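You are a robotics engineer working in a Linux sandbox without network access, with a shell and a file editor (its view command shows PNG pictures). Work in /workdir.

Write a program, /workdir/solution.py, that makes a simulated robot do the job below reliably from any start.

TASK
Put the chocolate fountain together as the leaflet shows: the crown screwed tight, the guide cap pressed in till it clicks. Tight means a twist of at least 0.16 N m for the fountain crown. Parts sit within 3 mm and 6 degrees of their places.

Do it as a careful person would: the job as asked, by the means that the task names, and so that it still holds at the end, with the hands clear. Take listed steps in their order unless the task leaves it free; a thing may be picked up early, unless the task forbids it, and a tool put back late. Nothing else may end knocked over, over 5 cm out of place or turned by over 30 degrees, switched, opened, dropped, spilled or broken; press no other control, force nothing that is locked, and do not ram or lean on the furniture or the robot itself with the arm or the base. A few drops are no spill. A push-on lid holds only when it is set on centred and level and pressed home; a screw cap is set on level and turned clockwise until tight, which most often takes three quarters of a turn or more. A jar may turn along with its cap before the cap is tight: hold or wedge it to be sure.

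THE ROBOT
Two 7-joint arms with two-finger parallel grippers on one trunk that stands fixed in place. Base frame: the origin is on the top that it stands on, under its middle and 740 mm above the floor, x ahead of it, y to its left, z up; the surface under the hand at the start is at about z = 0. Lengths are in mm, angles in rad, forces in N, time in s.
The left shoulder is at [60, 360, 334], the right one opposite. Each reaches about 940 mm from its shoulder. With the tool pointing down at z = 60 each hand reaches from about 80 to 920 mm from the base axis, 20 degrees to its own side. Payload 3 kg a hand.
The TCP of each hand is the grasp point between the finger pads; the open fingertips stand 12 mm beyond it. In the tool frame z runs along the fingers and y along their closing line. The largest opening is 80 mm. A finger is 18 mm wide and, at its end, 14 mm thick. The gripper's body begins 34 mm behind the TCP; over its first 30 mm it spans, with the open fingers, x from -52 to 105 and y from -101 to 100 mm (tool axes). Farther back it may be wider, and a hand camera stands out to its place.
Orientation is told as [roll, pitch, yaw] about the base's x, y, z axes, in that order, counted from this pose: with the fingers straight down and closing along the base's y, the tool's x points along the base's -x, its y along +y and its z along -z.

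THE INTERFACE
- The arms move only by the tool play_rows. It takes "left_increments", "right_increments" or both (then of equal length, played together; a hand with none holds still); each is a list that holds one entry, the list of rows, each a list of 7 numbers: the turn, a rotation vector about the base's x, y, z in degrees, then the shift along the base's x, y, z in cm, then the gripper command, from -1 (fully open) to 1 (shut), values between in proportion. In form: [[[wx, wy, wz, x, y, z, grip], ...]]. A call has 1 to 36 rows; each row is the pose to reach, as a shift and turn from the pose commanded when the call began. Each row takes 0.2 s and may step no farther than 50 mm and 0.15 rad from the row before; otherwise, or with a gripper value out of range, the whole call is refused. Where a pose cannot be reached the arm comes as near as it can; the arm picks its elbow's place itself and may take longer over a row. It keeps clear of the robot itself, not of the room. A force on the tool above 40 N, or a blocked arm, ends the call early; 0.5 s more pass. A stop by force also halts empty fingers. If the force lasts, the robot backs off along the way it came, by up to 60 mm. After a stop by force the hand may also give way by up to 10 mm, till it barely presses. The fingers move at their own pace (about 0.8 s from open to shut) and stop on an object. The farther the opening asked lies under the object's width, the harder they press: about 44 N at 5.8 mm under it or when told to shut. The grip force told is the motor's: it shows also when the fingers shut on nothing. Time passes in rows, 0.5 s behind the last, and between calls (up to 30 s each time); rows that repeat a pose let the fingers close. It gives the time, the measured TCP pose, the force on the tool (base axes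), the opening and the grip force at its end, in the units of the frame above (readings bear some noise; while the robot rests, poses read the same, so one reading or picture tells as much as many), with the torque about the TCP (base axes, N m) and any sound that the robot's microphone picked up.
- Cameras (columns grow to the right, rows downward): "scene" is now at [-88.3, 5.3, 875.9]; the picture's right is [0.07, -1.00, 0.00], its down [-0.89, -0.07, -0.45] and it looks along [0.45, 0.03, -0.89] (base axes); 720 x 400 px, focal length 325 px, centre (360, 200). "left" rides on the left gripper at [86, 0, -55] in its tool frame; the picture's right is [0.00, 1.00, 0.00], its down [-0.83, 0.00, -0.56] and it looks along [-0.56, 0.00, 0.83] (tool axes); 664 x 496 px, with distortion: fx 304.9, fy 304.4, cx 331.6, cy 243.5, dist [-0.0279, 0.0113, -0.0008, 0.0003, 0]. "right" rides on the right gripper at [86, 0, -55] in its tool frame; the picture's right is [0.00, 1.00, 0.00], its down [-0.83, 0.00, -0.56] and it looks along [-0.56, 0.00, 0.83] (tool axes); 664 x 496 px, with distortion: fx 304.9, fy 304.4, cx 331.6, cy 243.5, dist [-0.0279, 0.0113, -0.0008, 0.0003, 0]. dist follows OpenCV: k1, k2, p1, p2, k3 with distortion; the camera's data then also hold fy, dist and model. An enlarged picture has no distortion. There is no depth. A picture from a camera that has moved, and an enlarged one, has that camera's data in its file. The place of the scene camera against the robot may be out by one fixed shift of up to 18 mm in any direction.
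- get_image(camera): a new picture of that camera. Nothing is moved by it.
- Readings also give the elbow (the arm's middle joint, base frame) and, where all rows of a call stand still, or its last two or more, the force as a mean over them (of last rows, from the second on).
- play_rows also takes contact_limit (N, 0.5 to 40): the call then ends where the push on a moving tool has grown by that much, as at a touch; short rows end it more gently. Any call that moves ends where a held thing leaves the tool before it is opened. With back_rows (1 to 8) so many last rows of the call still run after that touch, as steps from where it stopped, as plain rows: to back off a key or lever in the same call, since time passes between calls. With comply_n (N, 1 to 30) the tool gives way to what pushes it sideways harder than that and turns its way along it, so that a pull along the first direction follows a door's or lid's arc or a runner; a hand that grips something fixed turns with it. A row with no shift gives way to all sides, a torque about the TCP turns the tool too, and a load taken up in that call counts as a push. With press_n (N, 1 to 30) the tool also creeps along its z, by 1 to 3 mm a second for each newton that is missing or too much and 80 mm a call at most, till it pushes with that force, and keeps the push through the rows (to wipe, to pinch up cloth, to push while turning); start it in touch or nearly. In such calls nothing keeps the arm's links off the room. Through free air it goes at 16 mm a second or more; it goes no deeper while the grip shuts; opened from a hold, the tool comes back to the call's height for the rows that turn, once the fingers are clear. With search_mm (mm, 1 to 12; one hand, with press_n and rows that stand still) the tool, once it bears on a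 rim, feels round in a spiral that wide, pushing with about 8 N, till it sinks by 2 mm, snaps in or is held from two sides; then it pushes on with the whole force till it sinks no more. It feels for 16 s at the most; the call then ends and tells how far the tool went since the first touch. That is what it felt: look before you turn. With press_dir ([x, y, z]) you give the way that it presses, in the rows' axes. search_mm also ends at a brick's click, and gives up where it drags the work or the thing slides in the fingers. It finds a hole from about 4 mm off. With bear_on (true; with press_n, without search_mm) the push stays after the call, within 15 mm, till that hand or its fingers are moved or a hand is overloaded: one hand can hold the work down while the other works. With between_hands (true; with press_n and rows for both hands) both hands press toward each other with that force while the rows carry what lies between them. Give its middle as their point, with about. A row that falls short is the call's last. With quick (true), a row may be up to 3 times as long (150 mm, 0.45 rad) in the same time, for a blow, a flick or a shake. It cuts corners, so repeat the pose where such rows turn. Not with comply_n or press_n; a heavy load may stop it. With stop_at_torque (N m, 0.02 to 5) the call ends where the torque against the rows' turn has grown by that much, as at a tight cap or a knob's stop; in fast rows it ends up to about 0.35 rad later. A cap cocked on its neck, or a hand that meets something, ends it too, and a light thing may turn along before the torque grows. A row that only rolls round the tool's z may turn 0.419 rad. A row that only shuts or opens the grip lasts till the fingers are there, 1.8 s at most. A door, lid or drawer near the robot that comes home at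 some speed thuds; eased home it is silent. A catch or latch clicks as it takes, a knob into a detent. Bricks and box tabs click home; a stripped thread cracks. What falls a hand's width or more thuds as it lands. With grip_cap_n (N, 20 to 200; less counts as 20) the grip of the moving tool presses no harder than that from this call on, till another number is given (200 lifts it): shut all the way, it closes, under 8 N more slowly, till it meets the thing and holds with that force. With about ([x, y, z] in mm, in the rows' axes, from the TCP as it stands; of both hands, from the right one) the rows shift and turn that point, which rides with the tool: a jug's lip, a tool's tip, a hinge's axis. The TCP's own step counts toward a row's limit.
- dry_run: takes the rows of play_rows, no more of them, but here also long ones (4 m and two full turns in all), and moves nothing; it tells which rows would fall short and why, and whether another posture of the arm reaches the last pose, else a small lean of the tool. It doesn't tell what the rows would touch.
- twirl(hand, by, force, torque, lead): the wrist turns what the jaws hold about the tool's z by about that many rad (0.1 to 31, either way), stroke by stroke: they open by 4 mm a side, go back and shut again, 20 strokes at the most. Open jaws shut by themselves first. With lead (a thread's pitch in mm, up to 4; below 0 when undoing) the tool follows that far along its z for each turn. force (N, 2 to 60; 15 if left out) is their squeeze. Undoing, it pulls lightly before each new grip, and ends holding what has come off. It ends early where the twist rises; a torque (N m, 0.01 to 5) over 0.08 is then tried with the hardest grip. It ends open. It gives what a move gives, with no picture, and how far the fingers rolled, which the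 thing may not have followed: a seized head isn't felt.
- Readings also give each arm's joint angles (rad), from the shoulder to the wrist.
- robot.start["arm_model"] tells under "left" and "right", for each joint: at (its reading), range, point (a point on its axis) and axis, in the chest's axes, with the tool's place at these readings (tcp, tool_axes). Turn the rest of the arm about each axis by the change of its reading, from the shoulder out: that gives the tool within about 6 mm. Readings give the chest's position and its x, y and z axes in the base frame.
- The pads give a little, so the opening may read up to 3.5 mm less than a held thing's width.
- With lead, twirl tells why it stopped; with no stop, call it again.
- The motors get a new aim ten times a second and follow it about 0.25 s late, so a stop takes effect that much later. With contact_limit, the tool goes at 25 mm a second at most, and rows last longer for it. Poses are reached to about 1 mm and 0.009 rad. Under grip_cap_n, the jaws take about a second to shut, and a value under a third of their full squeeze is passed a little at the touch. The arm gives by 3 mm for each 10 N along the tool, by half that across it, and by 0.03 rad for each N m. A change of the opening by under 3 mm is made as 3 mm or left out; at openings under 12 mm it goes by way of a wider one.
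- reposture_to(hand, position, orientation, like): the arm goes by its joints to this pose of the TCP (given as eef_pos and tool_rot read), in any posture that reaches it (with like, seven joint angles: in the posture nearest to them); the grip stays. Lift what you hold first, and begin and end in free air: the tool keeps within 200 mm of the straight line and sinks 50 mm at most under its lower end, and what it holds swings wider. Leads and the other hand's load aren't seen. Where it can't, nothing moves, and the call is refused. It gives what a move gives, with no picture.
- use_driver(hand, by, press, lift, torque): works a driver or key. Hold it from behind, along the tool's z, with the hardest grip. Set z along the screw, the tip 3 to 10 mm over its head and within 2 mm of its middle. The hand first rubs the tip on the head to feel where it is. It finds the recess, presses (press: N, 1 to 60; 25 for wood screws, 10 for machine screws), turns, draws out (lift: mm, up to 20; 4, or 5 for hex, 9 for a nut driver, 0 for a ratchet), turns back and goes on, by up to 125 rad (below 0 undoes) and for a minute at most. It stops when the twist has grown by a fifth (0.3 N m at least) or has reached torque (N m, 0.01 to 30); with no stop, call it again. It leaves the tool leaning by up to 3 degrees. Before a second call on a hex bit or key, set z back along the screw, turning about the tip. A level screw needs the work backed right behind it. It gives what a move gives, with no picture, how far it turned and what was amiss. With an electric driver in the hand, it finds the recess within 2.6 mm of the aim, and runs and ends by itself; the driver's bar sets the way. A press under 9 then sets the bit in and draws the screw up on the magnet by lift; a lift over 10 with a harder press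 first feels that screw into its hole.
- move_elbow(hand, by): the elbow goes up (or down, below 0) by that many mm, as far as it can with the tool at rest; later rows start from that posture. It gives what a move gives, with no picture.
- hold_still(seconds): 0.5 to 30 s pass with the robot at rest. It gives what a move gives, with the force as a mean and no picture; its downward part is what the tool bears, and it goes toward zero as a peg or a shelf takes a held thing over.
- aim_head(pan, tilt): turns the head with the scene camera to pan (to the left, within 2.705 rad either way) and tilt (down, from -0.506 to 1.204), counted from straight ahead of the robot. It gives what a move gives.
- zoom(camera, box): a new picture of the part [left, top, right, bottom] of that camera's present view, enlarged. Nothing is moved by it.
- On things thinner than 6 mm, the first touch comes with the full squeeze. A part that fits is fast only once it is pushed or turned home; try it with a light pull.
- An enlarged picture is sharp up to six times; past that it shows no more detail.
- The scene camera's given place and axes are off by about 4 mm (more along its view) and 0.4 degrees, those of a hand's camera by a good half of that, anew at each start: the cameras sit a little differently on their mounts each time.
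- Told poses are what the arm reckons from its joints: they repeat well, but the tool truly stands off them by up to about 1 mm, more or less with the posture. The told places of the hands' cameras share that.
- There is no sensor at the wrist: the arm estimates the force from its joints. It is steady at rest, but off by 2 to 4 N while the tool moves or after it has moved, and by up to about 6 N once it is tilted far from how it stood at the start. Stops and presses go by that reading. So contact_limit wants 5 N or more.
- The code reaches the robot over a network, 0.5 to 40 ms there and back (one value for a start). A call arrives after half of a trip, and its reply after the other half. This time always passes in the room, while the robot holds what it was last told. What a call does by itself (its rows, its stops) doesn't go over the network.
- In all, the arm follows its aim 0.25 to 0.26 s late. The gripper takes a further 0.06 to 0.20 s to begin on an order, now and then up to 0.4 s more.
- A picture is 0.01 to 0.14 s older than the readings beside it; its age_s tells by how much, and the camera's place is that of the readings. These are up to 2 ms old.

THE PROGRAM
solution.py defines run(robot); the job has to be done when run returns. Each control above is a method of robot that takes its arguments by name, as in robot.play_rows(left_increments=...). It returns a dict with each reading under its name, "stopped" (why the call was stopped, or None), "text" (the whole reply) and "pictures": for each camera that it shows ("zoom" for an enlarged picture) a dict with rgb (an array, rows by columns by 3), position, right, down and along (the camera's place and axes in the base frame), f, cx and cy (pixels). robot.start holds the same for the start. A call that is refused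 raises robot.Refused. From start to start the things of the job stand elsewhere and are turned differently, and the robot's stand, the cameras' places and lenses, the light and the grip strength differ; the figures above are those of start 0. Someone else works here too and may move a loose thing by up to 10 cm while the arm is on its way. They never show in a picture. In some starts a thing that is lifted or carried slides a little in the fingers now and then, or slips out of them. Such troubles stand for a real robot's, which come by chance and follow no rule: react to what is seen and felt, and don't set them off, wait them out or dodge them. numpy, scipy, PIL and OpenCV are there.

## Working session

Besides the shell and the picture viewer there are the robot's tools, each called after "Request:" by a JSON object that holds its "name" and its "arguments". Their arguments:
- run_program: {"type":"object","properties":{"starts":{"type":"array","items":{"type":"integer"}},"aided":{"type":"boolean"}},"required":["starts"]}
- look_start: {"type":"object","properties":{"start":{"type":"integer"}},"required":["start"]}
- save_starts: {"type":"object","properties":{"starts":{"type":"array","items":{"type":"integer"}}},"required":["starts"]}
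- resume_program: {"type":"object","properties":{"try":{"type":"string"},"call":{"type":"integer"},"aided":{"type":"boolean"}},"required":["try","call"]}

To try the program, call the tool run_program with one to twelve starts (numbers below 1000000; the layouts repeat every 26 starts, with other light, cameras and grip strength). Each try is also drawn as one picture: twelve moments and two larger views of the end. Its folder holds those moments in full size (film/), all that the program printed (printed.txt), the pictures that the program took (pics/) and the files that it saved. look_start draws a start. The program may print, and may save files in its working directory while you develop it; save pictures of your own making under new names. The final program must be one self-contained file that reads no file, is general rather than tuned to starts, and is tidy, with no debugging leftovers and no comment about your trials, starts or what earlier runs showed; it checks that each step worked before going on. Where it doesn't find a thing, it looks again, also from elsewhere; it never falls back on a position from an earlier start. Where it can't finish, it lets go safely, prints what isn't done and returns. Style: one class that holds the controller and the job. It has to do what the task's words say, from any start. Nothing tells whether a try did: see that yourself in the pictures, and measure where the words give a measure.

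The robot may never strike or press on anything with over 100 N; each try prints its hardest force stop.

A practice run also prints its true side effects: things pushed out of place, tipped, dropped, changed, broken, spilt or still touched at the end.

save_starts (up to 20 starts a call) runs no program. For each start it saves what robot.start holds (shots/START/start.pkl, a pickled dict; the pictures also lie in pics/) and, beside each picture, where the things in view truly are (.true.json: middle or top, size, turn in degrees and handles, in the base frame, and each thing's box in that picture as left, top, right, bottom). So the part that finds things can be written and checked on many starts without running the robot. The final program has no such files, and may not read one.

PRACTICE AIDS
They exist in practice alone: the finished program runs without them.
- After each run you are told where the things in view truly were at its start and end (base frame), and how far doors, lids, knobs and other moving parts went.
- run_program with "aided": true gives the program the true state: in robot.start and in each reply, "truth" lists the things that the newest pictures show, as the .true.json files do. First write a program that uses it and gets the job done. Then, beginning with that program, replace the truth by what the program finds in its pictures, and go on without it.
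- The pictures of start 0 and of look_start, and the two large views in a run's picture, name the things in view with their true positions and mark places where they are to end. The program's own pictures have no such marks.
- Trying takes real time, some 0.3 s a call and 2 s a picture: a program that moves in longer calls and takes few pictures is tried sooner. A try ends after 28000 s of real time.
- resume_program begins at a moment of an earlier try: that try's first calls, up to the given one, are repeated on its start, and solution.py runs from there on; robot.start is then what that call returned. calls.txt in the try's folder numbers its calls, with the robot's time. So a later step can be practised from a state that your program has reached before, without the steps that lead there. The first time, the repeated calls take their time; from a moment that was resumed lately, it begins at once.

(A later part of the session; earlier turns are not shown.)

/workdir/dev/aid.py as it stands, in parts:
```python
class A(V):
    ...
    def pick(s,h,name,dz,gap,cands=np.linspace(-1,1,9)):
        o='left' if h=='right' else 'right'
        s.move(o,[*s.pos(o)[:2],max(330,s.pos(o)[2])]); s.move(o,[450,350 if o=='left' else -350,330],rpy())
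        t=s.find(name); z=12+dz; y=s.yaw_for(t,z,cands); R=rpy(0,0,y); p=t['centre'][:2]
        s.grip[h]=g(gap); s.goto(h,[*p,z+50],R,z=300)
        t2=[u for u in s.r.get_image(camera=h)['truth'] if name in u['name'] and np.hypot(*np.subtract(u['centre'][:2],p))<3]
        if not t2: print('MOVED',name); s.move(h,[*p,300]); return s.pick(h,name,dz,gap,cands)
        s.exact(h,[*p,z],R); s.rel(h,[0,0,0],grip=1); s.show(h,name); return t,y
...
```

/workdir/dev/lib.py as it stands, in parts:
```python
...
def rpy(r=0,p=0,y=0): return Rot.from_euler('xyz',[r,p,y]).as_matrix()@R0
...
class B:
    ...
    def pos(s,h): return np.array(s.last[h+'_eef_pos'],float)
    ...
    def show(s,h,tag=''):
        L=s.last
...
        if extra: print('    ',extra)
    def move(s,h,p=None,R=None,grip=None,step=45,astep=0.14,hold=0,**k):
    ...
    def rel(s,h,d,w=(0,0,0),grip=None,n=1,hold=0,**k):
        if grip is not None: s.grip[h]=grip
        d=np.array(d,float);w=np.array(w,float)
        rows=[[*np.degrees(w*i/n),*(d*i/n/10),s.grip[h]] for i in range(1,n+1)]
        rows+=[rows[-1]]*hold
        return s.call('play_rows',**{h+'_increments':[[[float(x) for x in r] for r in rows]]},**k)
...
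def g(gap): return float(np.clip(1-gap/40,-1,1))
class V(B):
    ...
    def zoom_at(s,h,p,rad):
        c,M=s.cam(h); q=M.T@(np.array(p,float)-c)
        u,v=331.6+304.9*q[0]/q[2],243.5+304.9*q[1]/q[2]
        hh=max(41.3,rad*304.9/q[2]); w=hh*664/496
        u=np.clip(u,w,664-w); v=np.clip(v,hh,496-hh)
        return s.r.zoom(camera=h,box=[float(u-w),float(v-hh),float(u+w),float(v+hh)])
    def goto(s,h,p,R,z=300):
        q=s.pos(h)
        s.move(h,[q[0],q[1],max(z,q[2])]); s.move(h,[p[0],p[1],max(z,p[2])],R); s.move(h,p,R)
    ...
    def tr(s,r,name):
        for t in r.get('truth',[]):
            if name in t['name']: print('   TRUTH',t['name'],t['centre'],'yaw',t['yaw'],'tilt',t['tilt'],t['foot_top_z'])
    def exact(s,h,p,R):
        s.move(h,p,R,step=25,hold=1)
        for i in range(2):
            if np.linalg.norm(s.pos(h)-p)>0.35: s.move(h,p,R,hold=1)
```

View /workdir/tmp/a.png

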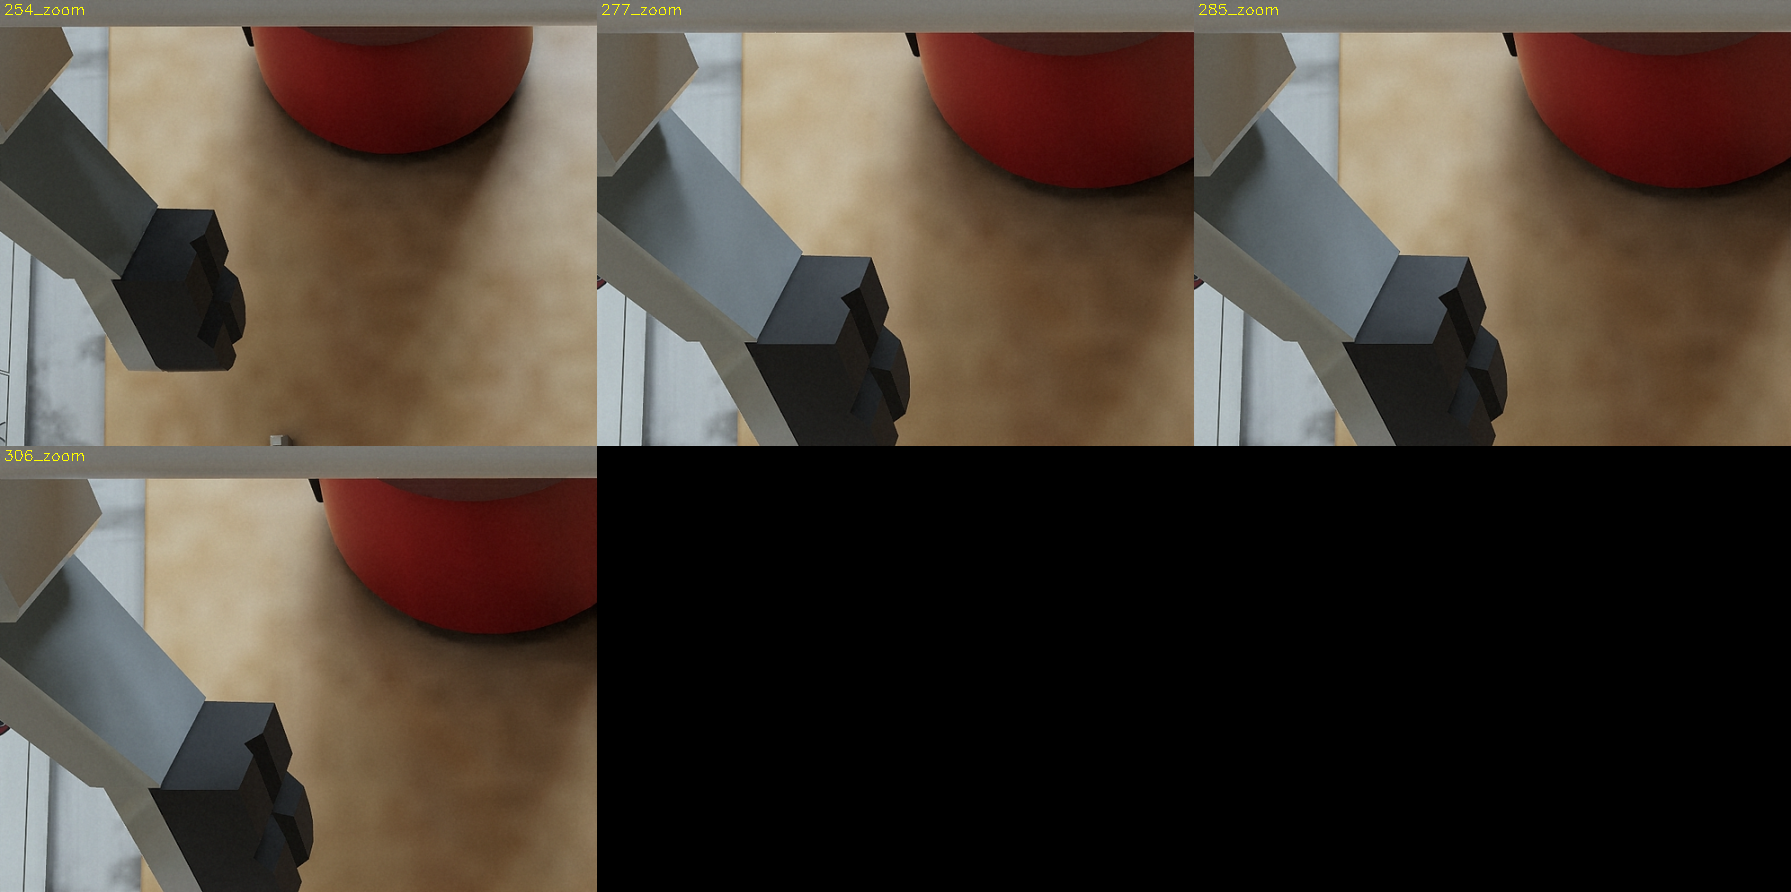

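```bash
cd /workdir
cat > dev/e11.py <<'E'
def run(robot):
    b=A(robot); d=np.radians; c=np.array([495,-30.4]); h='left'
    def st(tag):
        T={t['name']:t for t in robot.get_image(camera='right')['truth']}; L=b.last
        cr,tu=T['fountain crown'],T['riser tube']
        print(tag,'z',L[h+'_eef_pos'][2],'yaw',L[h+'_tool_rot'][2],'F',L[h+'_force'],'Tz',L[h+'_wrist_torque'][2],'gap',L[h+'_finger_gap'],'crown',cr['centre'][2],cr['yaw'],'tube',tu['yaw'],'rel',(cr['yaw']-tu['yaw'])%360,L['stopped'] or '')
    for k in range(4):
        for i in range(3):
            b.rel(h,[0,0,0],w=[0,0,-1.3],n=8,press_n=10); st('turn')
        z=b.pos(h)[2]
        b.rel(h,[0,0,3]); b.rel(h,[0,0,0],grip=g(62))
        for i in range(2): b.rel(h,[0,0,0],w=[0,0,1.95],n=6)
        b.exact(h,[*c,z],rpy(0,0,0.3));b.rel(h,[0,0,0],grip=1); st('regrip')
E
cat dev/lib.py dev/aid.py dev/e11.py > solution.py
```

```text
(no output)
```

Request:
{"name": "resume_program", "arguments": {"try": "runs/014_start4", "call": 249, "aided": true}}

```text
start 4: the program ran to its end; ended at 341 s after 60 calls; force stops 0; side effects: fountain crown is still touched; picture: runs/015_start4/film.png
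truly, at the start (base frame, mm): fountain base middle [495.0, -30.0, 55.0], turned 90.0 degrees; drive coupling middle [555.0, -165.0, 25.0], turned 90.0 degrees; white auger middle [435.0, -230.0, 77.0], turned 90.0 degrees; riser tube middle [465.0, -390.0, 86.0], turned 175.0 degrees; large tier middle [424.0, 319.0, 30.0], turned -103.0 degrees; black spacer middle [629.0, -183.0, 22.0], turned -45.0 degrees; middle tier middle [430.0, 135.0, 30.0], turned 90.0 degrees; black spacer middle [388.0, -192.0, 22.0], turned -84.0 degrees; small tier middle [589.0, 156.0, 30.0], turned 93.0 degrees; fountain crown middle [560.0, 235.0, 25.0], turned 90.0 degrees; guide cap middle [547.0, 334.0, 27.0], turned 98.0 degrees; fountain board middle [505.0, -30.0, 12.0], turned 90.0 degrees; fountain leaflet middle [221.0, -65.0, 133.0], turned 90.0 degrees
truly, at the end (base frame, mm): fountain base middle [495.0, -30.0, 55.0], turned 90.0 degrees; white auger middle [496.0, -30.0, 163.0], turned 90.0 degrees; riser tube middle [495.0, -30.0, 146.0], turned 167.0 degrees; large tier middle [495.0, -30.0, 116.0], turned -114.0 degrees; middle tier middle [495.0, -30.0, 154.0], turned 92.0 degrees; black spacer middle [495.0, -30.0, 182.0], turned 165.0 degrees; small tier middle [495.0, -30.0, 192.0], turned -17.0 degrees; fountain crown middle [495.0, -30.0, 224.0], turned -170.0 degrees; guide cap middle [547.0, 334.0, 27.0], turned 98.0 degrees; fountain board middle [505.0, -30.0, 12.0], turned 90.0 degrees; fountain leaflet middle [221.0, -65.0, 133.0], turned 90.0 degrees
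turn z 224.3 yaw -0.997 F [-1.0, -0.1, 9.7] Tz 0.2 gap 38.9 crown 229.0 -70.0 tube 171.0 rel 119.0 
turn z 223.8 yaw -2.302 F [1.4, -0.2, 9.9] Tz 0.18 gap 38.9 crown 229.0 -145.0 tube 170.0 rel 45.0 
turn z 223.3 yaw 2.686 F [2.4, -0.8, 9.6] Tz 0.13 gap 38.9 crown 228.0 141.0 tube 170.0 rel 331.0 
regrip z 223.8 yaw 0.3 F [1.4, 0.2, -2.0] Tz 0.11 gap 40.0 crown 228.0 141.0 tube 170.0 rel 331.0 
turn z 223.4 yaw -0.998 F [0.7, 2.7, 8.0] Tz 0.28 gap 40.0 crown 228.0 66.0 tube 169.0 rel 257.0 
turn z 223.3 yaw -2.298 F [0.4, 3.0, 12.3] Tz 0.12 gap 40.0 crown 227.0 -8.0 tube 169.0 rel 183.0 
turn z 222.8 yaw 2.679 F [0.8, 1.8, 9.3] Tz 0.22 gap 40.0 crown 227.0 -83.0 tube 169.0 rel 108.0 
regrip z 222.4 yaw 0.299 F [1.8, -1.1, -1.4] Tz 0.24 gap 39.4 crown 227.0 -83.0 tube 169.0 rel 108.0 
turn z 221.9 yaw -0.993 F [-0.9, 1.2, 9.9] Tz 0.19 gap 39.4 crown 226.0 -157.0 tube 168.0 rel 35.0 
turn z 221.6 yaw -2.295 F [-0.4, 1.8, 11.1] Tz 0.19 gap 39.4 crown 226.0 128.0 tube 168.0 rel 320.0 
turn z 221.2 yaw 2.684 F [2.6, -1.2, 10.5] Tz 0.23 gap 39.4 crown 226.0 54.0 tube 168.0 rel 246.0 
regrip z 221.1 yaw 0.303 F [1.7, 0.5, -1.1] Tz 0.18 gap 39.8 crown 226.0 54.0 tube 168.0 rel 246.0 
turn z 220.8 yaw -1.0 F [-0.3, 3.0, 7.8] Tz 0.18 gap 39.8 crown 225.0 -21.0 tube 167.0 rel 172.0 
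turn z 220.3 yaw -2.302 F [1.2, 1.8, 11.5] Tz 0.18 gap 39.8 crown 225.0 -96.0 tube 167.0 rel 97.0 
turn z 219.7 yaw 2.684 F [1.8, 0.8, 9.4] Tz 0.2 gap 39.8 crown 224.0 -170.0 tube 167.0 rel 23.0 
regrip z 220.2 yaw 0.297 F [1.3, 0.4, -0.9] Tz 0.15 gap 39.8 crown 224.0 -170.0 tube 167.0 rel 23.0
```

```bash
cd /workdir; cat > dev/e11.py <<'E'
def run(robot):
    b=A(robot); d=np.radians; c=np.array([495,-30.4]); h='left'
    def st(tag):
        T={t['name']:t for t in robot.get_image(camera='right')['truth']}; L=b.last
        cr,tu=T['fountain crown'],T['riser tube']
        print(tag,'z',L[h+'_eef_pos'][2],'yaw',L[h+'_tool_rot'][2],'Fz',L[h+'_force'][2],'Tz',L[h+'_wrist_torque'][2],'gap',L[h+'_finger_gap'],'crown',cr['centre'][2],cr['yaw'],'tube',tu['yaw'],'rel',(cr['yaw']-tu['yaw'])%360,'S',T['small tier']['yaw'],'base',T['fountain base']['yaw'],L['stopped'] or '',[l for l in L['text'].split('\n') if 'sound' in l or 'heard' in l])
    for k in range(2):
        for i in range(7):
            b.rel(h,[0,0,0],w=[0,0,-0.55],n=6,press_n=10 if k==0 or i<3 else 20); st('turn')
        z=b.pos(h)[2]
        b.rel(h,[0,0,3]); b.rel(h,[0,0,0],grip=g(62))
        for i in range(2): b.rel(h,[0,0,0],w=[0,0,1.95],n=6)
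        b.exact(h,[*c,z],rpy(0,0,0.3));b.rel(h,[0,0,0],grip=1); st('regrip')
E
cat dev/lib.py dev/aid.py dev/e11.py > solution.py; tail -1 runs/015_start4/calls.txt
```

```text
309 340.9 s get_image
```

Request:
{"name": "resume_program", "arguments": {"try": "runs/015_start4", "call": 309, "aided": true}}

```text
start 4: the program ran to its end; ended at 383 s after 44 calls; force stops 0; side effects: fountain crown is still touched; picture: runs/016_start4/film.png
truly, at the start (base frame, mm): fountain base middle [495.0, -30.0, 55.0], turned 90.0 degrees; drive coupling middle [555.0, -165.0, 25.0], turned 90.0 degrees; white auger middle [435.0, -230.0, 77.0], turned 90.0 degrees; riser tube middle [465.0, -390.0, 86.0], turned 175.0 degrees; large tier middle [424.0, 319.0, 30.0], turned -103.0 degrees; black spacer middle [629.0, -183.0, 22.0], turned -45.0 degrees; middle tier middle [430.0, 135.0, 30.0], turned 90.0 degrees; black spacer middle [388.0, -192.0, 22.0], turned -84.0 degrees; small tier middle [589.0, 156.0, 30.0], turned 93.0 degrees; fountain crown middle [560.0, 235.0, 25.0], turned 90.0 degrees; guide cap middle [547.0, 334.0, 27.0], turned 98.0 degrees; fountain board middle [505.0, -30.0, 12.0], turned 90.0 degrees; fountain leaflet middle [221.0, -65.0, 133.0], turned 90.0 degrees
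truly, at the end (base frame, mm): fountain base middle [495.0, -30.0, 55.0], turned 90.0 degrees; riser tube middle [496.0, -30.0, 146.0], turned -173.0 degrees; large tier middle [496.0, -30.0, 116.0], turned -93.0 degrees; middle tier middle [495.0, -30.0, 154.0], turned 112.0 degrees; black spacer middle [495.0, -30.0, 182.0], turned -175.0 degrees; small tier middle [495.0, -30.0, 192.0], turned 3.0 degrees; fountain crown middle [496.0, -30.0, 224.0], turned 110.0 degrees; guide cap middle [547.0, 334.0, 27.0], turned 98.0 degrees; fountain board middle [505.0, -30.0, 12.0], turned 90.0 degrees; fountain leaflet middle [221.0, -65.0, 133.0], turned 90.0 degrees
turn z 220.0 yaw -0.257 Fz 9.5 Tz 0.26 gap 39.8 crown 224.0 158.0 tube 166.0 rel 352.0 S -17.0 base 90.0  []
turn z 219.8 yaw -0.805 Fz 9.1 Tz 0.15 gap 39.8 crown 224.0 127.0 tube 166.0 rel 321.0 S -18.0 base 90.0  []
turn z 219.4 yaw -1.351 Fz 9.8 Tz 0.23 gap 39.8 crown 224.0 96.0 tube 158.0 rel 298.0 S -25.0 base 90.0  []
turn z 219.4 yaw -1.899 Fz 10.9 Tz 0.25 gap 39.8 crown 224.0 64.0 tube 130.0 rel 294.0 S -54.0 base 90.0  []
turn z 219.4 yaw -2.454 Fz 10.9 Tz 0.39 gap 39.8 crown 224.0 33.0 tube 98.0 rel 295.0 S -86.0 base 90.0  []
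turn z 219.4 yaw -2.999 Fz 9.9 Tz 0.26 gap 39.8 crown 224.0 1.0 tube 67.0 rel 294.0 S -117.0 base 90.0  []
turn z 219.4 yaw 2.735 Fz 9.1 Tz 0.23 gap 39.8 crown 224.0 -30.0 tube 36.0 rel 294.0 S -148.0 base 90.0  []
regrip z 220.4 yaw 0.302 Fz -0.7 Tz 0.14 gap 39.1 crown 224.0 -30.0 tube 36.0 rel 294.0 S -148.0 base 90.0  []
turn z 220.5 yaw -0.246 Fz 8.9 Tz 0.28 gap 39.1 crown 224.0 -62.0 tube 7.0 rel 291.0 S -177.0 base 90.0  []
turn z 220.5 yaw -0.798 Fz 11.2 Tz 0.28 gap 39.1 crown 224.0 -93.0 tube -25.0 rel 292.0 S 151.0 base 90.0  []
turn z 220.5 yaw -1.344 Fz 11.0 Tz 0.37 gap 39.1 crown 224.0 -125.0 tube -56.0 rel 291.0 S 120.0 base 90.0  []
turn z 220.4 yaw -1.888 Fz 19.6 Tz 0.39 gap 39.1 crown 224.0 -156.0 tube -80.0 rel 284.0 S 96.0 base 90.0  []
turn z 220.4 yaw -2.444 Fz 21.1 Tz 0.36 gap 39.1 crown 224.0 173.0 tube -111.0 rel 284.0 S 65.0 base 90.0  []
turn z 220.3 yaw -2.99 Fz 20.4 Tz 0.53 gap 39.1 crown 224.0 141.0 tube -142.0 rel 283.0 S 34.0 base 90.0  []
turn z 220.3 yaw 2.746 Fz 21.1 Tz 0.56 gap 39.1 crown 224.0 110.0 tube -173.0 rel 283.0 S 3.0 base 90.0  []
regrip z 220.1 yaw 0.29 Fz -1.7 Tz 0.25 gap 40.0 crown 224.0 110.0 tube -173.0 rel 283.0 S 3.0 base 90.0  []
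```

```bash
cd /workdir; ls; ls dev runs
```

```text
dev
pics
runs
shots
solution.py
start0
tmp
dev:
aid.py
e1.py
e10.py
e11.py
e2.py
e3.py
e4.py
e5.py
e6.py
e7.py
e8.py
e9.py
lay.py
lay2.py
lib.py
mont.py
sheet.py

runs:
003_start0
004_start0
005_start20
006_start20
007_start20
008_start20
009_start20
010_start20
011_start20
012_start4
013_start4
014_start4
015_start4
016_start4
```

```bash
cd /workdir; cat dev/lib.py; cat dev/aid.py; cat dev/sheet.py
```

```text
import numpy as np, cv2, json
from scipy.spatial.transform import Rotation as Rot
R0=np.diag([-1.,1,-1])
def rpy(r=0,p=0,y=0): return Rot.from_euler('xyz',[r,p,y]).as_matrix()@R0
CAM=np.array([86.,0,-55]); ALONG=np.array([-0.5623,0,0.8270])
class B:
    def __init__(s,robot):
        s.r=robot; s.last=dict(robot.start); s.grip={'left':-1,'right':-1}
        for h in s.grip:
            if h+'_finger_gap' in s.last and s.last[h+'_grip_force']>5: s.grip[h]=1
    def pos(s,h): return np.array(s.last[h+'_eef_pos'],float)
    def rot(s,h): return rpy(*s.last[h+'_tool_rot'])
    def call(s,name,**k):
        r=getattr(s.r,name)(**k); s.last.update(r); return r
    def show(s,h,tag=''):
        L=s.last
        print(tag,'t',L['time'],'pos',L[h+'_eef_pos'],'rot',L[h+'_tool_rot'],'F',L[h+'_force'],'T',L[h+'_wrist_torque'],'gap',L[h+'_finger_gap'],L[h+'_grip_force'],'stop',(L['stopped'] or '')[:70])
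        extra=[l for l in L['text'].split('\n') if not l.startswith(('left_','right_','time','chest','head','stopped in')) and 'joints allow' not in l]
        if extra: print('    ',extra)
    def move(s,h,p=None,R=None,grip=None,step=45,astep=0.14,hold=0,**k):
        p0,Rr=s.pos(h),s.rot(h)
        p=p0 if p is None else np.array(p,float); R=Rr if R is None else R
        if grip is not None: s.grip[h]=grip
        w=Rot.from_matrix(R@Rr.T).as_rotvec(); d=p-p0
        n=int(max(1,np.ceil(np.linalg.norm(d)/step),np.ceil(np.linalg.norm(w)/astep)))
        if n+hold>36:
            s.move(h,p0+d/2,Rot.from_rotvec(w/2).as_matrix()@Rr,step=step,astep=astep,**k)
            return s.move(h,p,R,step=step,astep=astep,hold=hold,**k)
        rows=[[*np.degrees(w*i/n),*(d*i/n/10),s.grip[h]] for i in range(1,n+1)]
        rows+=[rows[-1]]*hold
        return s.call('play_rows',**{h+'_increments':[[[float(x) for x in r] for r in rows]]},**k)
    def rel(s,h,d,w=(0,0,0),grip=None,n=1,hold=0,**k):
        if grip is not None: s.grip[h]=grip
        d=np.array(d,float);w=np.array(w,float)
        rows=[[*np.degrees(w*i/n),*(d*i/n/10),s.grip[h]] for i in range(1,n+1)]
        rows+=[rows[-1]]*hold
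        return s.call('play_rows',**{h+'_increments':[[[float(x) for x in r] for r in rows]]},**k)
    def look(s,h,target,R,dist):
        p=np.array(target,float)-R@ALONG*dist-R@CAM
        return s.move(h,p,R)
def g(gap): return float(np.clip(1-gap/40,-1,1))
class V(B):
    def __init__(s,robot):
        B.__init__(s,robot); s.mount={}
        for h in ('left','right'):
            s.mount[h]=(CAM,np.array([[0,1,0],[-0.827,0,-0.5623],[-0.5623,0,0.827]]).T)
    def cam(s,h):
        R=s.rot(h); t,M=s.mount[h]
        return s.pos(h)+R@t,R@M
    def zoom_at(s,h,p,rad):
        c,M=s.cam(h); q=M.T@(np.array(p,float)-c)
        u,v=331.6+304.9*q[0]/q[2],243.5+304.9*q[1]/q[2]
        hh=max(41.3,rad*304.9/q[2]); w=hh*664/496
        u=np.clip(u,w,664-w); v=np.clip(v,hh,496-hh)
        return s.r.zoom(camera=h,box=[float(u-w),float(v-hh),float(u+w),float(v+hh)])
    def goto(s,h,p,R,z=300):
        q=s.pos(h)
        s.move(h,[q[0],q[1],max(z,q[2])]); s.move(h,[p[0],p[1],max(z,p[2])],R); s.move(h,p,R)
    def view(s,h,target,R,elev,dist,az=0):
        d=np.array([-np.cos(elev)*np.cos(az),-np.cos(elev)*np.sin(az),np.sin(elev)])*dist
        s.goto(h,np.array(target)+d-R@CAM,R)
    def tr(s,r,name):
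        for t in r.get('truth',[]):
            if name in t['name']: print('   TRUTH',t['name'],t['centre'],'yaw',t['yaw'],'tilt',t['tilt'],t['foot_top_z'])
    def exact(s,h,p,R):
        s.move(h,p,R,step=25,hold=1)
        for i in range(2):
            if np.linalg.norm(s.pos(h)-p)>0.35: s.move(h,p,R,hold=1)
class A(V):
    def things(s):
        out={}
        for c in ('scene','left','right'):
            for t in s.r.get_image(camera=c)['truth']: out[(t['name'],tuple(t['centre']))]=t
        return list(out.values())
    def find(s,name,low=True):
        T=s.things(); s.T=T
        return [t for t in T if name in t['name'] and (t['foot_top_z'][0]<20 or not low)][0]
    def yaw_for(s,t,z,cands):
        best=None
        for y in cands:
            R=rpy(0,0,y); pts=np.array([[x,yy,0] for x in(-32,0,32) for yy in np.linspace(-100,100,9)]+[[105,0,0],[70,0,0]])@R.T+[*t['centre'][:2],0]
            c=min([np.linalg.norm(pts[:,:2]-o['centre'][:2],axis=1).min()-o['size'][0]/2 for o in s.T if o is not t and o['size'][0]<200 and o['foot_top_z'][1]>z+30]+[25])-3*abs(y)
            if best is None or c>best[0]: best=(c,y)
        return best[1]
    def pick(s,h,name,dz,gap,cands=np.linspace(-1,1,9)):
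        o='left' if h=='right' else 'right'
        s.move(o,[*s.pos(o)[:2],max(330,s.pos(o)[2])]); s.move(o,[450,350 if o=='left' else -350,330],rpy())
        t=s.find(name); z=12+dz; y=s.yaw_for(t,z,cands); R=rpy(0,0,y); p=t['centre'][:2]
        s.grip[h]=g(gap); s.goto(h,[*p,z+50],R,z=300)
        t2=[u for u in s.r.get_image(camera=h)['truth'] if name in u['name'] and np.hypot(*np.subtract(u['centre'][:2],p))<3]
        if not t2: print('MOVED',name); s.move(h,[*p,300]); return s.pick(h,name,dz,gap,cands)
        s.exact(h,[*p,z],R); s.rel(h,[0,0,0],grip=1); s.show(h,name); return t,y
    def stack(s):
        T=s.r.get_image(camera='scene')['truth']
        print('      ',sorted([(t['centre'][2],t['name'][-9:],t['yaw'],t['tilt']) for t in T if t['centre'][2]>50 and t['size'][0]<200]))
import cv2,glob,sys,numpy as np
# sheet.py glob out cols [flip] [scale] [from] [to]
f=sorted(glob.glob(sys.argv[1])); cols=int(sys.argv[3]); flip=len(sys.argv)>4 and sys.argv[4]=='1'; sc=float(sys.argv[5]) if len(sys.argv)>5 else 1
if len(sys.argv)>6: f=f[int(sys.argv[6]):int(sys.argv[7])]
ims=[]
for x in f:
    im=cv2.imread(x); im=cv2.resize(im,(int(664*sc),int(496*sc)),interpolation=cv2.INTER_AREA)
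    if flip: im=im[::-1,::-1].copy()
    cv2.putText(im,x.split('/')[-1][:-4],(3,14),0,0.5,(0,255,255),1); ims.append(im)
while len(ims)%cols: ims.append(ims[0]*0)
cv2.imwrite(sys.argv[2],np.vstack([np.hstack(ims[r:r+cols]) for r in range(0,len(ims),cols)]))
```

```bash
cd /workdir; for i in 8 9 10 11; do echo "--- e$i"; cat dev/e$i.py; done; tail -30 runs/016_start4/printed.txt; tail -5 runs/016_start4/calls.txt
```

```text
--- e8
def run(robot):
    b=A(robot); d=np.radians
    base=b.find('base'); c=np.array(base['centre'][:2])
    def put(h,R,z0,z1,gap):
        b.goto(h,[*c,z0+15],R,z=max(z0+15,260)); b.exact(h,[*c,z0],R)
        b.move(h,[*c,z1],step=4,contact_limit=7); b.show(h,'down')
    def free(h,gap=60):
        b.rel(h,[0,0,0],grip=g(gap),hold=2); b.rel(h,[0,0,80],n=3); b.stack()
    h='right'
    t=b.find('coup'); y0=d((t['yaw']+45)%90-45)
    b.pick(h,'coup',15,40,[y0,y0+np.pi/2]); put(h,rpy(),118,90,40); free(h,40)
    b.pick(h,'aug',101,50,[0]); put(h,rpy(),216,190,40); free(h,50)
    b.pick(h,'tube',128,50); put(h,rpy(),360,220,40); b.move(h,[*c,190],step=4,contact_limit=7); free(h,50)
    for h,name,dz in [('left','large',38),('right','spacer',22),('left','middle',36),('right','spacer',20),('left','small',33)]:
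        b.pick(h,name,dz,60); put(h,rpy(),234+dz,190,60)
        if name=='small':
            b.stack()
            for k in range(3):
                b.rel(h,[0,0,0],w=[0,0,-0.2],n=6,press_n=8); b.show(h,'twist'); b.stack()
            b.rel(h,[0,0,3])
        free(h)
--- e9
def run(robot):
    b=A(robot); d=np.radians; c=np.array([495,-30.4]); h='left'
    b.goto('right',[520,-270,200],rpy(0,0,1.5)@Rot.from_euler('y',0.45).as_matrix(),z=300); b.show('right')
    def st():
        T=robot.get_image(camera='right')['truth']
        print('      ',sorted([(t['centre'][2],t['name'][-9:],t['yaw'],t['tilt']) for t in T if t['centre'][2]>100 and t['size'][0]<200]))
    b.stack=st; st()
    b.zoom_at('right',[495,-30,180],50)
    b.grip[h]=g(60); b.exact(h,[*c,209.5],rpy()); b.rel(h,[0,0,0],grip=1); b.show(h)
    for F in (12,20,30):
        b.rel(h,[0,0,0],hold=8,press_n=F); b.show(h,'press'); st()
    b.zoom_at('right',[495,-30,180],50)
    b.rel(h,[0,0,0],hold=8,press_n=10)
    for k in range(4):
        b.rel(h,[0,0,0],w=[0,0,-0.3],n=6,press_n=10); b.show(h,'twist'); st()
    b.zoom_at('right',[495,-30,180],50)
--- e10
def run(robot):
    b=A(robot); d=np.radians; c=np.array([495,-30.4]); h='left'
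    def st():
        T=robot.get_image(camera='right')['truth']
        print('      ',sorted([(t['centre'][2],t['name'][-5:],t['yaw']) for t in T if t['centre'][2]>50 and t['size'][0]<200]))
    b.rel(h,[0,0,3]); b.rel(h,[0,0,0],grip=g(70)); b.rel(h,[0,0,80],n=3); st()
    t=[t for t in robot.get_image(camera='scene')['truth'] if 'crown' in t['name']][0]; p=t['centre'][:2]
    R=rpy(0,0,0.3)
    b.goto(h,[*p,80],R,z=300); b.exact(h,[*p,36],R); b.rel(h,[0,0,0],grip=1); b.show(h,'gripped')
    b.goto(h,[*c,290],R,z=290); b.exact(h,[*c,258],R)
    b.move(h,[*c,225],step=3,contact_limit=6); b.show(h,'down'); st()
    b.rel(h,[0,0,0],w=[0,0,-1.5],n=15,press_n=5); b.show(h,'turn'); st()
    b.zoom_at('right',[495,-30,220],30)
    b.rel(h,[0,0,2]);b.rel(h,[0,0,0],grip=g(62)); b.exact(h,[*c,225],R); b.rel(h,[0,0,0],grip=1); b.show(h,'regrip'); st()
    b.zoom_at('right',[495,-30,220],30)
    for k in range(7):
        r=b.call('twirl',hand=h,by=3.0,force=15,torque=0.25,lead=2); b.show(h,'twirl'); st()
    b.zoom_at('right',[495,-30,220],30)
--- e11
def run(robot):
    b=A(robot); d=np.radians; c=np.array([495,-30.4]); h='left'
    def st(tag):
        T={t['name']:t for t in robot.get_image(camera='right')['truth']}; L=b.last
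        cr,tu=T['fountain crown'],T['riser tube']
        print(tag,'z',L[h+'_eef_pos'][2],'yaw',L[h+'_tool_rot'][2],'Fz',L[h+'_force'][2],'Tz',L[h+'_wrist_torque'][2],'gap',L[h+'_finger_gap'],'crown',cr['centre'][2],cr['yaw'],'tube',tu['yaw'],'rel',(cr['yaw']-tu['yaw'])%360,'S',T['small tier']['yaw'],'base',T['fountain base']['yaw'],L['stopped'] or '',[l for l in L['text'].split('\n') if 'sound' in l or 'heard' in l])
    for k in range(2):
        for i in range(7):
            b.rel(h,[0,0,0],w=[0,0,-0.55],n=6,press_n=10 if k==0 or i<3 else 20); st('turn')
        z=b.pos(h)[2]
        b.rel(h,[0,0,3]); b.rel(h,[0,0,0],grip=g(62))
        for i in range(2): b.rel(h,[0,0,0],w=[0,0,1.95],n=6)
        b.exact(h,[*c,z],rpy(0,0,0.3));b.rel(h,[0,0,0],grip=1); st('regrip')
turn z 220.0 yaw -0.257 Fz 9.5 Tz 0.26 gap 39.8 crown 224.0 158.0 tube 166.0 rel 352.0 S -17.0 base 90.0  []
turn z 219.8 yaw -0.805 Fz 9.1 Tz 0.15 gap 39.8 crown 224.0 127.0 tube 166.0 rel 321.0 S -18.0 base 90.0  []
turn z 219.4 yaw -1.351 Fz 9.8 Tz 0.23 gap 39.8 crown 224.0 96.0 tube 158.0 rel 298.0 S -25.0 base 90.0  []
turn z 219.4 yaw -1.899 Fz 10.9 Tz 0.25 gap 39.8 crown 224.0 64.0 tube 130.0 rel 294.0 S -54.0 base 90.0  []
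turn z 219.4 yaw -2.454 Fz 10.9 Tz 0.39 gap 39.8 crown 224.0 33.0 tube 98.0 rel 295.0 S -86.0 base 90.0  []
turn z 219.4 yaw -2.999 Fz 9.9 Tz 0.26 gap 39.8 crown 224.0 1.0 tube 67.0 rel 294.0 S -117.0 base 90.0  []
turn z 219.4 yaw 2.735 Fz 9.1 Tz 0.23 gap 39.8 crown 224.0 -30.0 tube 36.0 rel 294.0 S -148.0 base 90.0  []
regrip z 220.4 yaw 0.302 Fz -0.7 Tz 0.14 gap 39.1 crown 224.0 -30.0 tube 36.0 rel 294.0 S -148.0 base 90.0  []
turn z 220.5 yaw -0.246 Fz 8.9 Tz 0.28 gap 39.1 crown 224.0 -62.0 tube 7.0 rel 291.0 S -177.0 base 90.0  []
turn z 220.5 yaw -0.798 Fz 11.2 Tz 0.28 gap 39.1 crown 224.0 -93.0 tube -25.0 rel 292.0 S 151.0 base 90.0  []
turn z 220.5 yaw -1.344 Fz 11.0 Tz 0.37 gap 39.1 crown 224.0 -125.0 tube -56.0 rel 291.0 S 120.0 base 90.0  []
turn z 220.4 yaw -1.888 Fz 19.6 Tz 0.39 gap 39.1 crown 224.0 -156.0 tube -80.0 rel 284.0 S 96.0 base 90.0  []
turn z 220.4 yaw -2.444 Fz 21.1 Tz 0.36 gap 39.1 crown 224.0 173.0 tube -111.0 rel 284.0 S 65.0 base 90.0  []
turn z 220.3 yaw -2.99 Fz 20.4 Tz 0.53 gap 39.1 crown 224.0 141.0 tube -142.0 rel 283.0 S 34.0 base 90.0  []
turn z 220.3 yaw 2.746 Fz 21.1 Tz 0.56 gap 39.1 crown 224.0 110.0 tube -173.0 rel 283.0 S 3.0 base 90.0  []
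regrip z 220.1 yaw 0.29 Fz -1.7 Tz 0.25 gap 40.0 crown 224.0 110.0 tube -173.0 rel 283.0 S 3.0 base 90.0  []
349 379.2 s play_rows
350 380.9 s play_rows
351 381.8 s play_rows
352 382.9 s play_rows
353 382.9 s get_image
```

```bash
cd /workdir; cat > dev/e12.py <<'EOF'
def run(robot):
    b=A(robot); d=np.radians; c=np.array([495,-30.4]); h='left'
    def st(tag,truth=True):
        L=b.last; s=''
        if truth:
            T={t['name']:t for t in robot.get_image(camera='right')['truth']}
            cr,tu=T['fountain crown'],T['riser tube']
            s='crown %s %s tube %s rel %s'%(cr['centre'][2],cr['yaw'],tu['yaw'],(cr['yaw']-tu['yaw'])%360)
        print(tag,'z',L[h+'_eef_pos'][2],'yaw',L[h+'_tool_rot'][2],'Fz',L[h+'_force'][2],'Tz',L[h+'_wrist_torque'][2],'gap',L[h+'_finger_gap'],s,L['stopped'] or '',[l for l in L['text'].split('\n') if 'sound' in l or 'heard' in l])
    for F in (10,20,30):
        for i in range(2):
            b.rel(h,[0,0,0],w=[0,0,-0.55],n=6,hold=0,press_n=F); st('turn%d'%F)
            for j in range(3): b.rel(h,[0,0,0],hold=3,press_n=F); st('  hold',False)
    print(b.last['text'])
    b.rel(h,[0,0,8]); b.rel(h,[0,0,0],grip=g(62)); st('open'); b.rel(h,[0,0,50],n=2)
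    for k in range(2):
        for i in range(2): b.rel(h,[0,0,0],w=[0,0,1.65],n=6)
        st('back',False)
        for i in range(6):
            b.rel(h,[0,0,0],w=[0,0,-0.55],n=6); st('air',False)
            for j in range(2): b.rel(h,[0,0,0],hold=3); st('  hold',False)
    for i in range(2): b.rel(h,[0,0,0],w=[0,0,1.5],n=6)
    t,y=b.pick(h,'cap',22,50)
    b.goto('right',[520,-270,230],rpy(0,0,1.5)@Rot.from_euler('y',0.45).as_matrix(),z=300)
    R=rpy(0,0,0)
    b.goto(h,[*c,300],R,z=300); b.exact(h,[*c,270],R)
    b.zoom_at('right',[495,-30,235],30)
    b.move(h,[*c,230],step=3,contact_limit=6); b.show(h,'down')
    def cap(): b.tr(robot.get_image(camera='right'),'cap')
    cap()
    b.zoom_at('right',[495,-30,235],30)
    for F in (5,10,15,20,25,30):
        b.rel(h,[0,0,0],hold=8,press_n=F); b.show(h,'press%d'%F); cap()
    b.zoom_at('right',[495,-30,235],30)
EOF
cat dev/lib.py dev/aid.py dev/e12.py > solution.py
```

```text
(no output)
```

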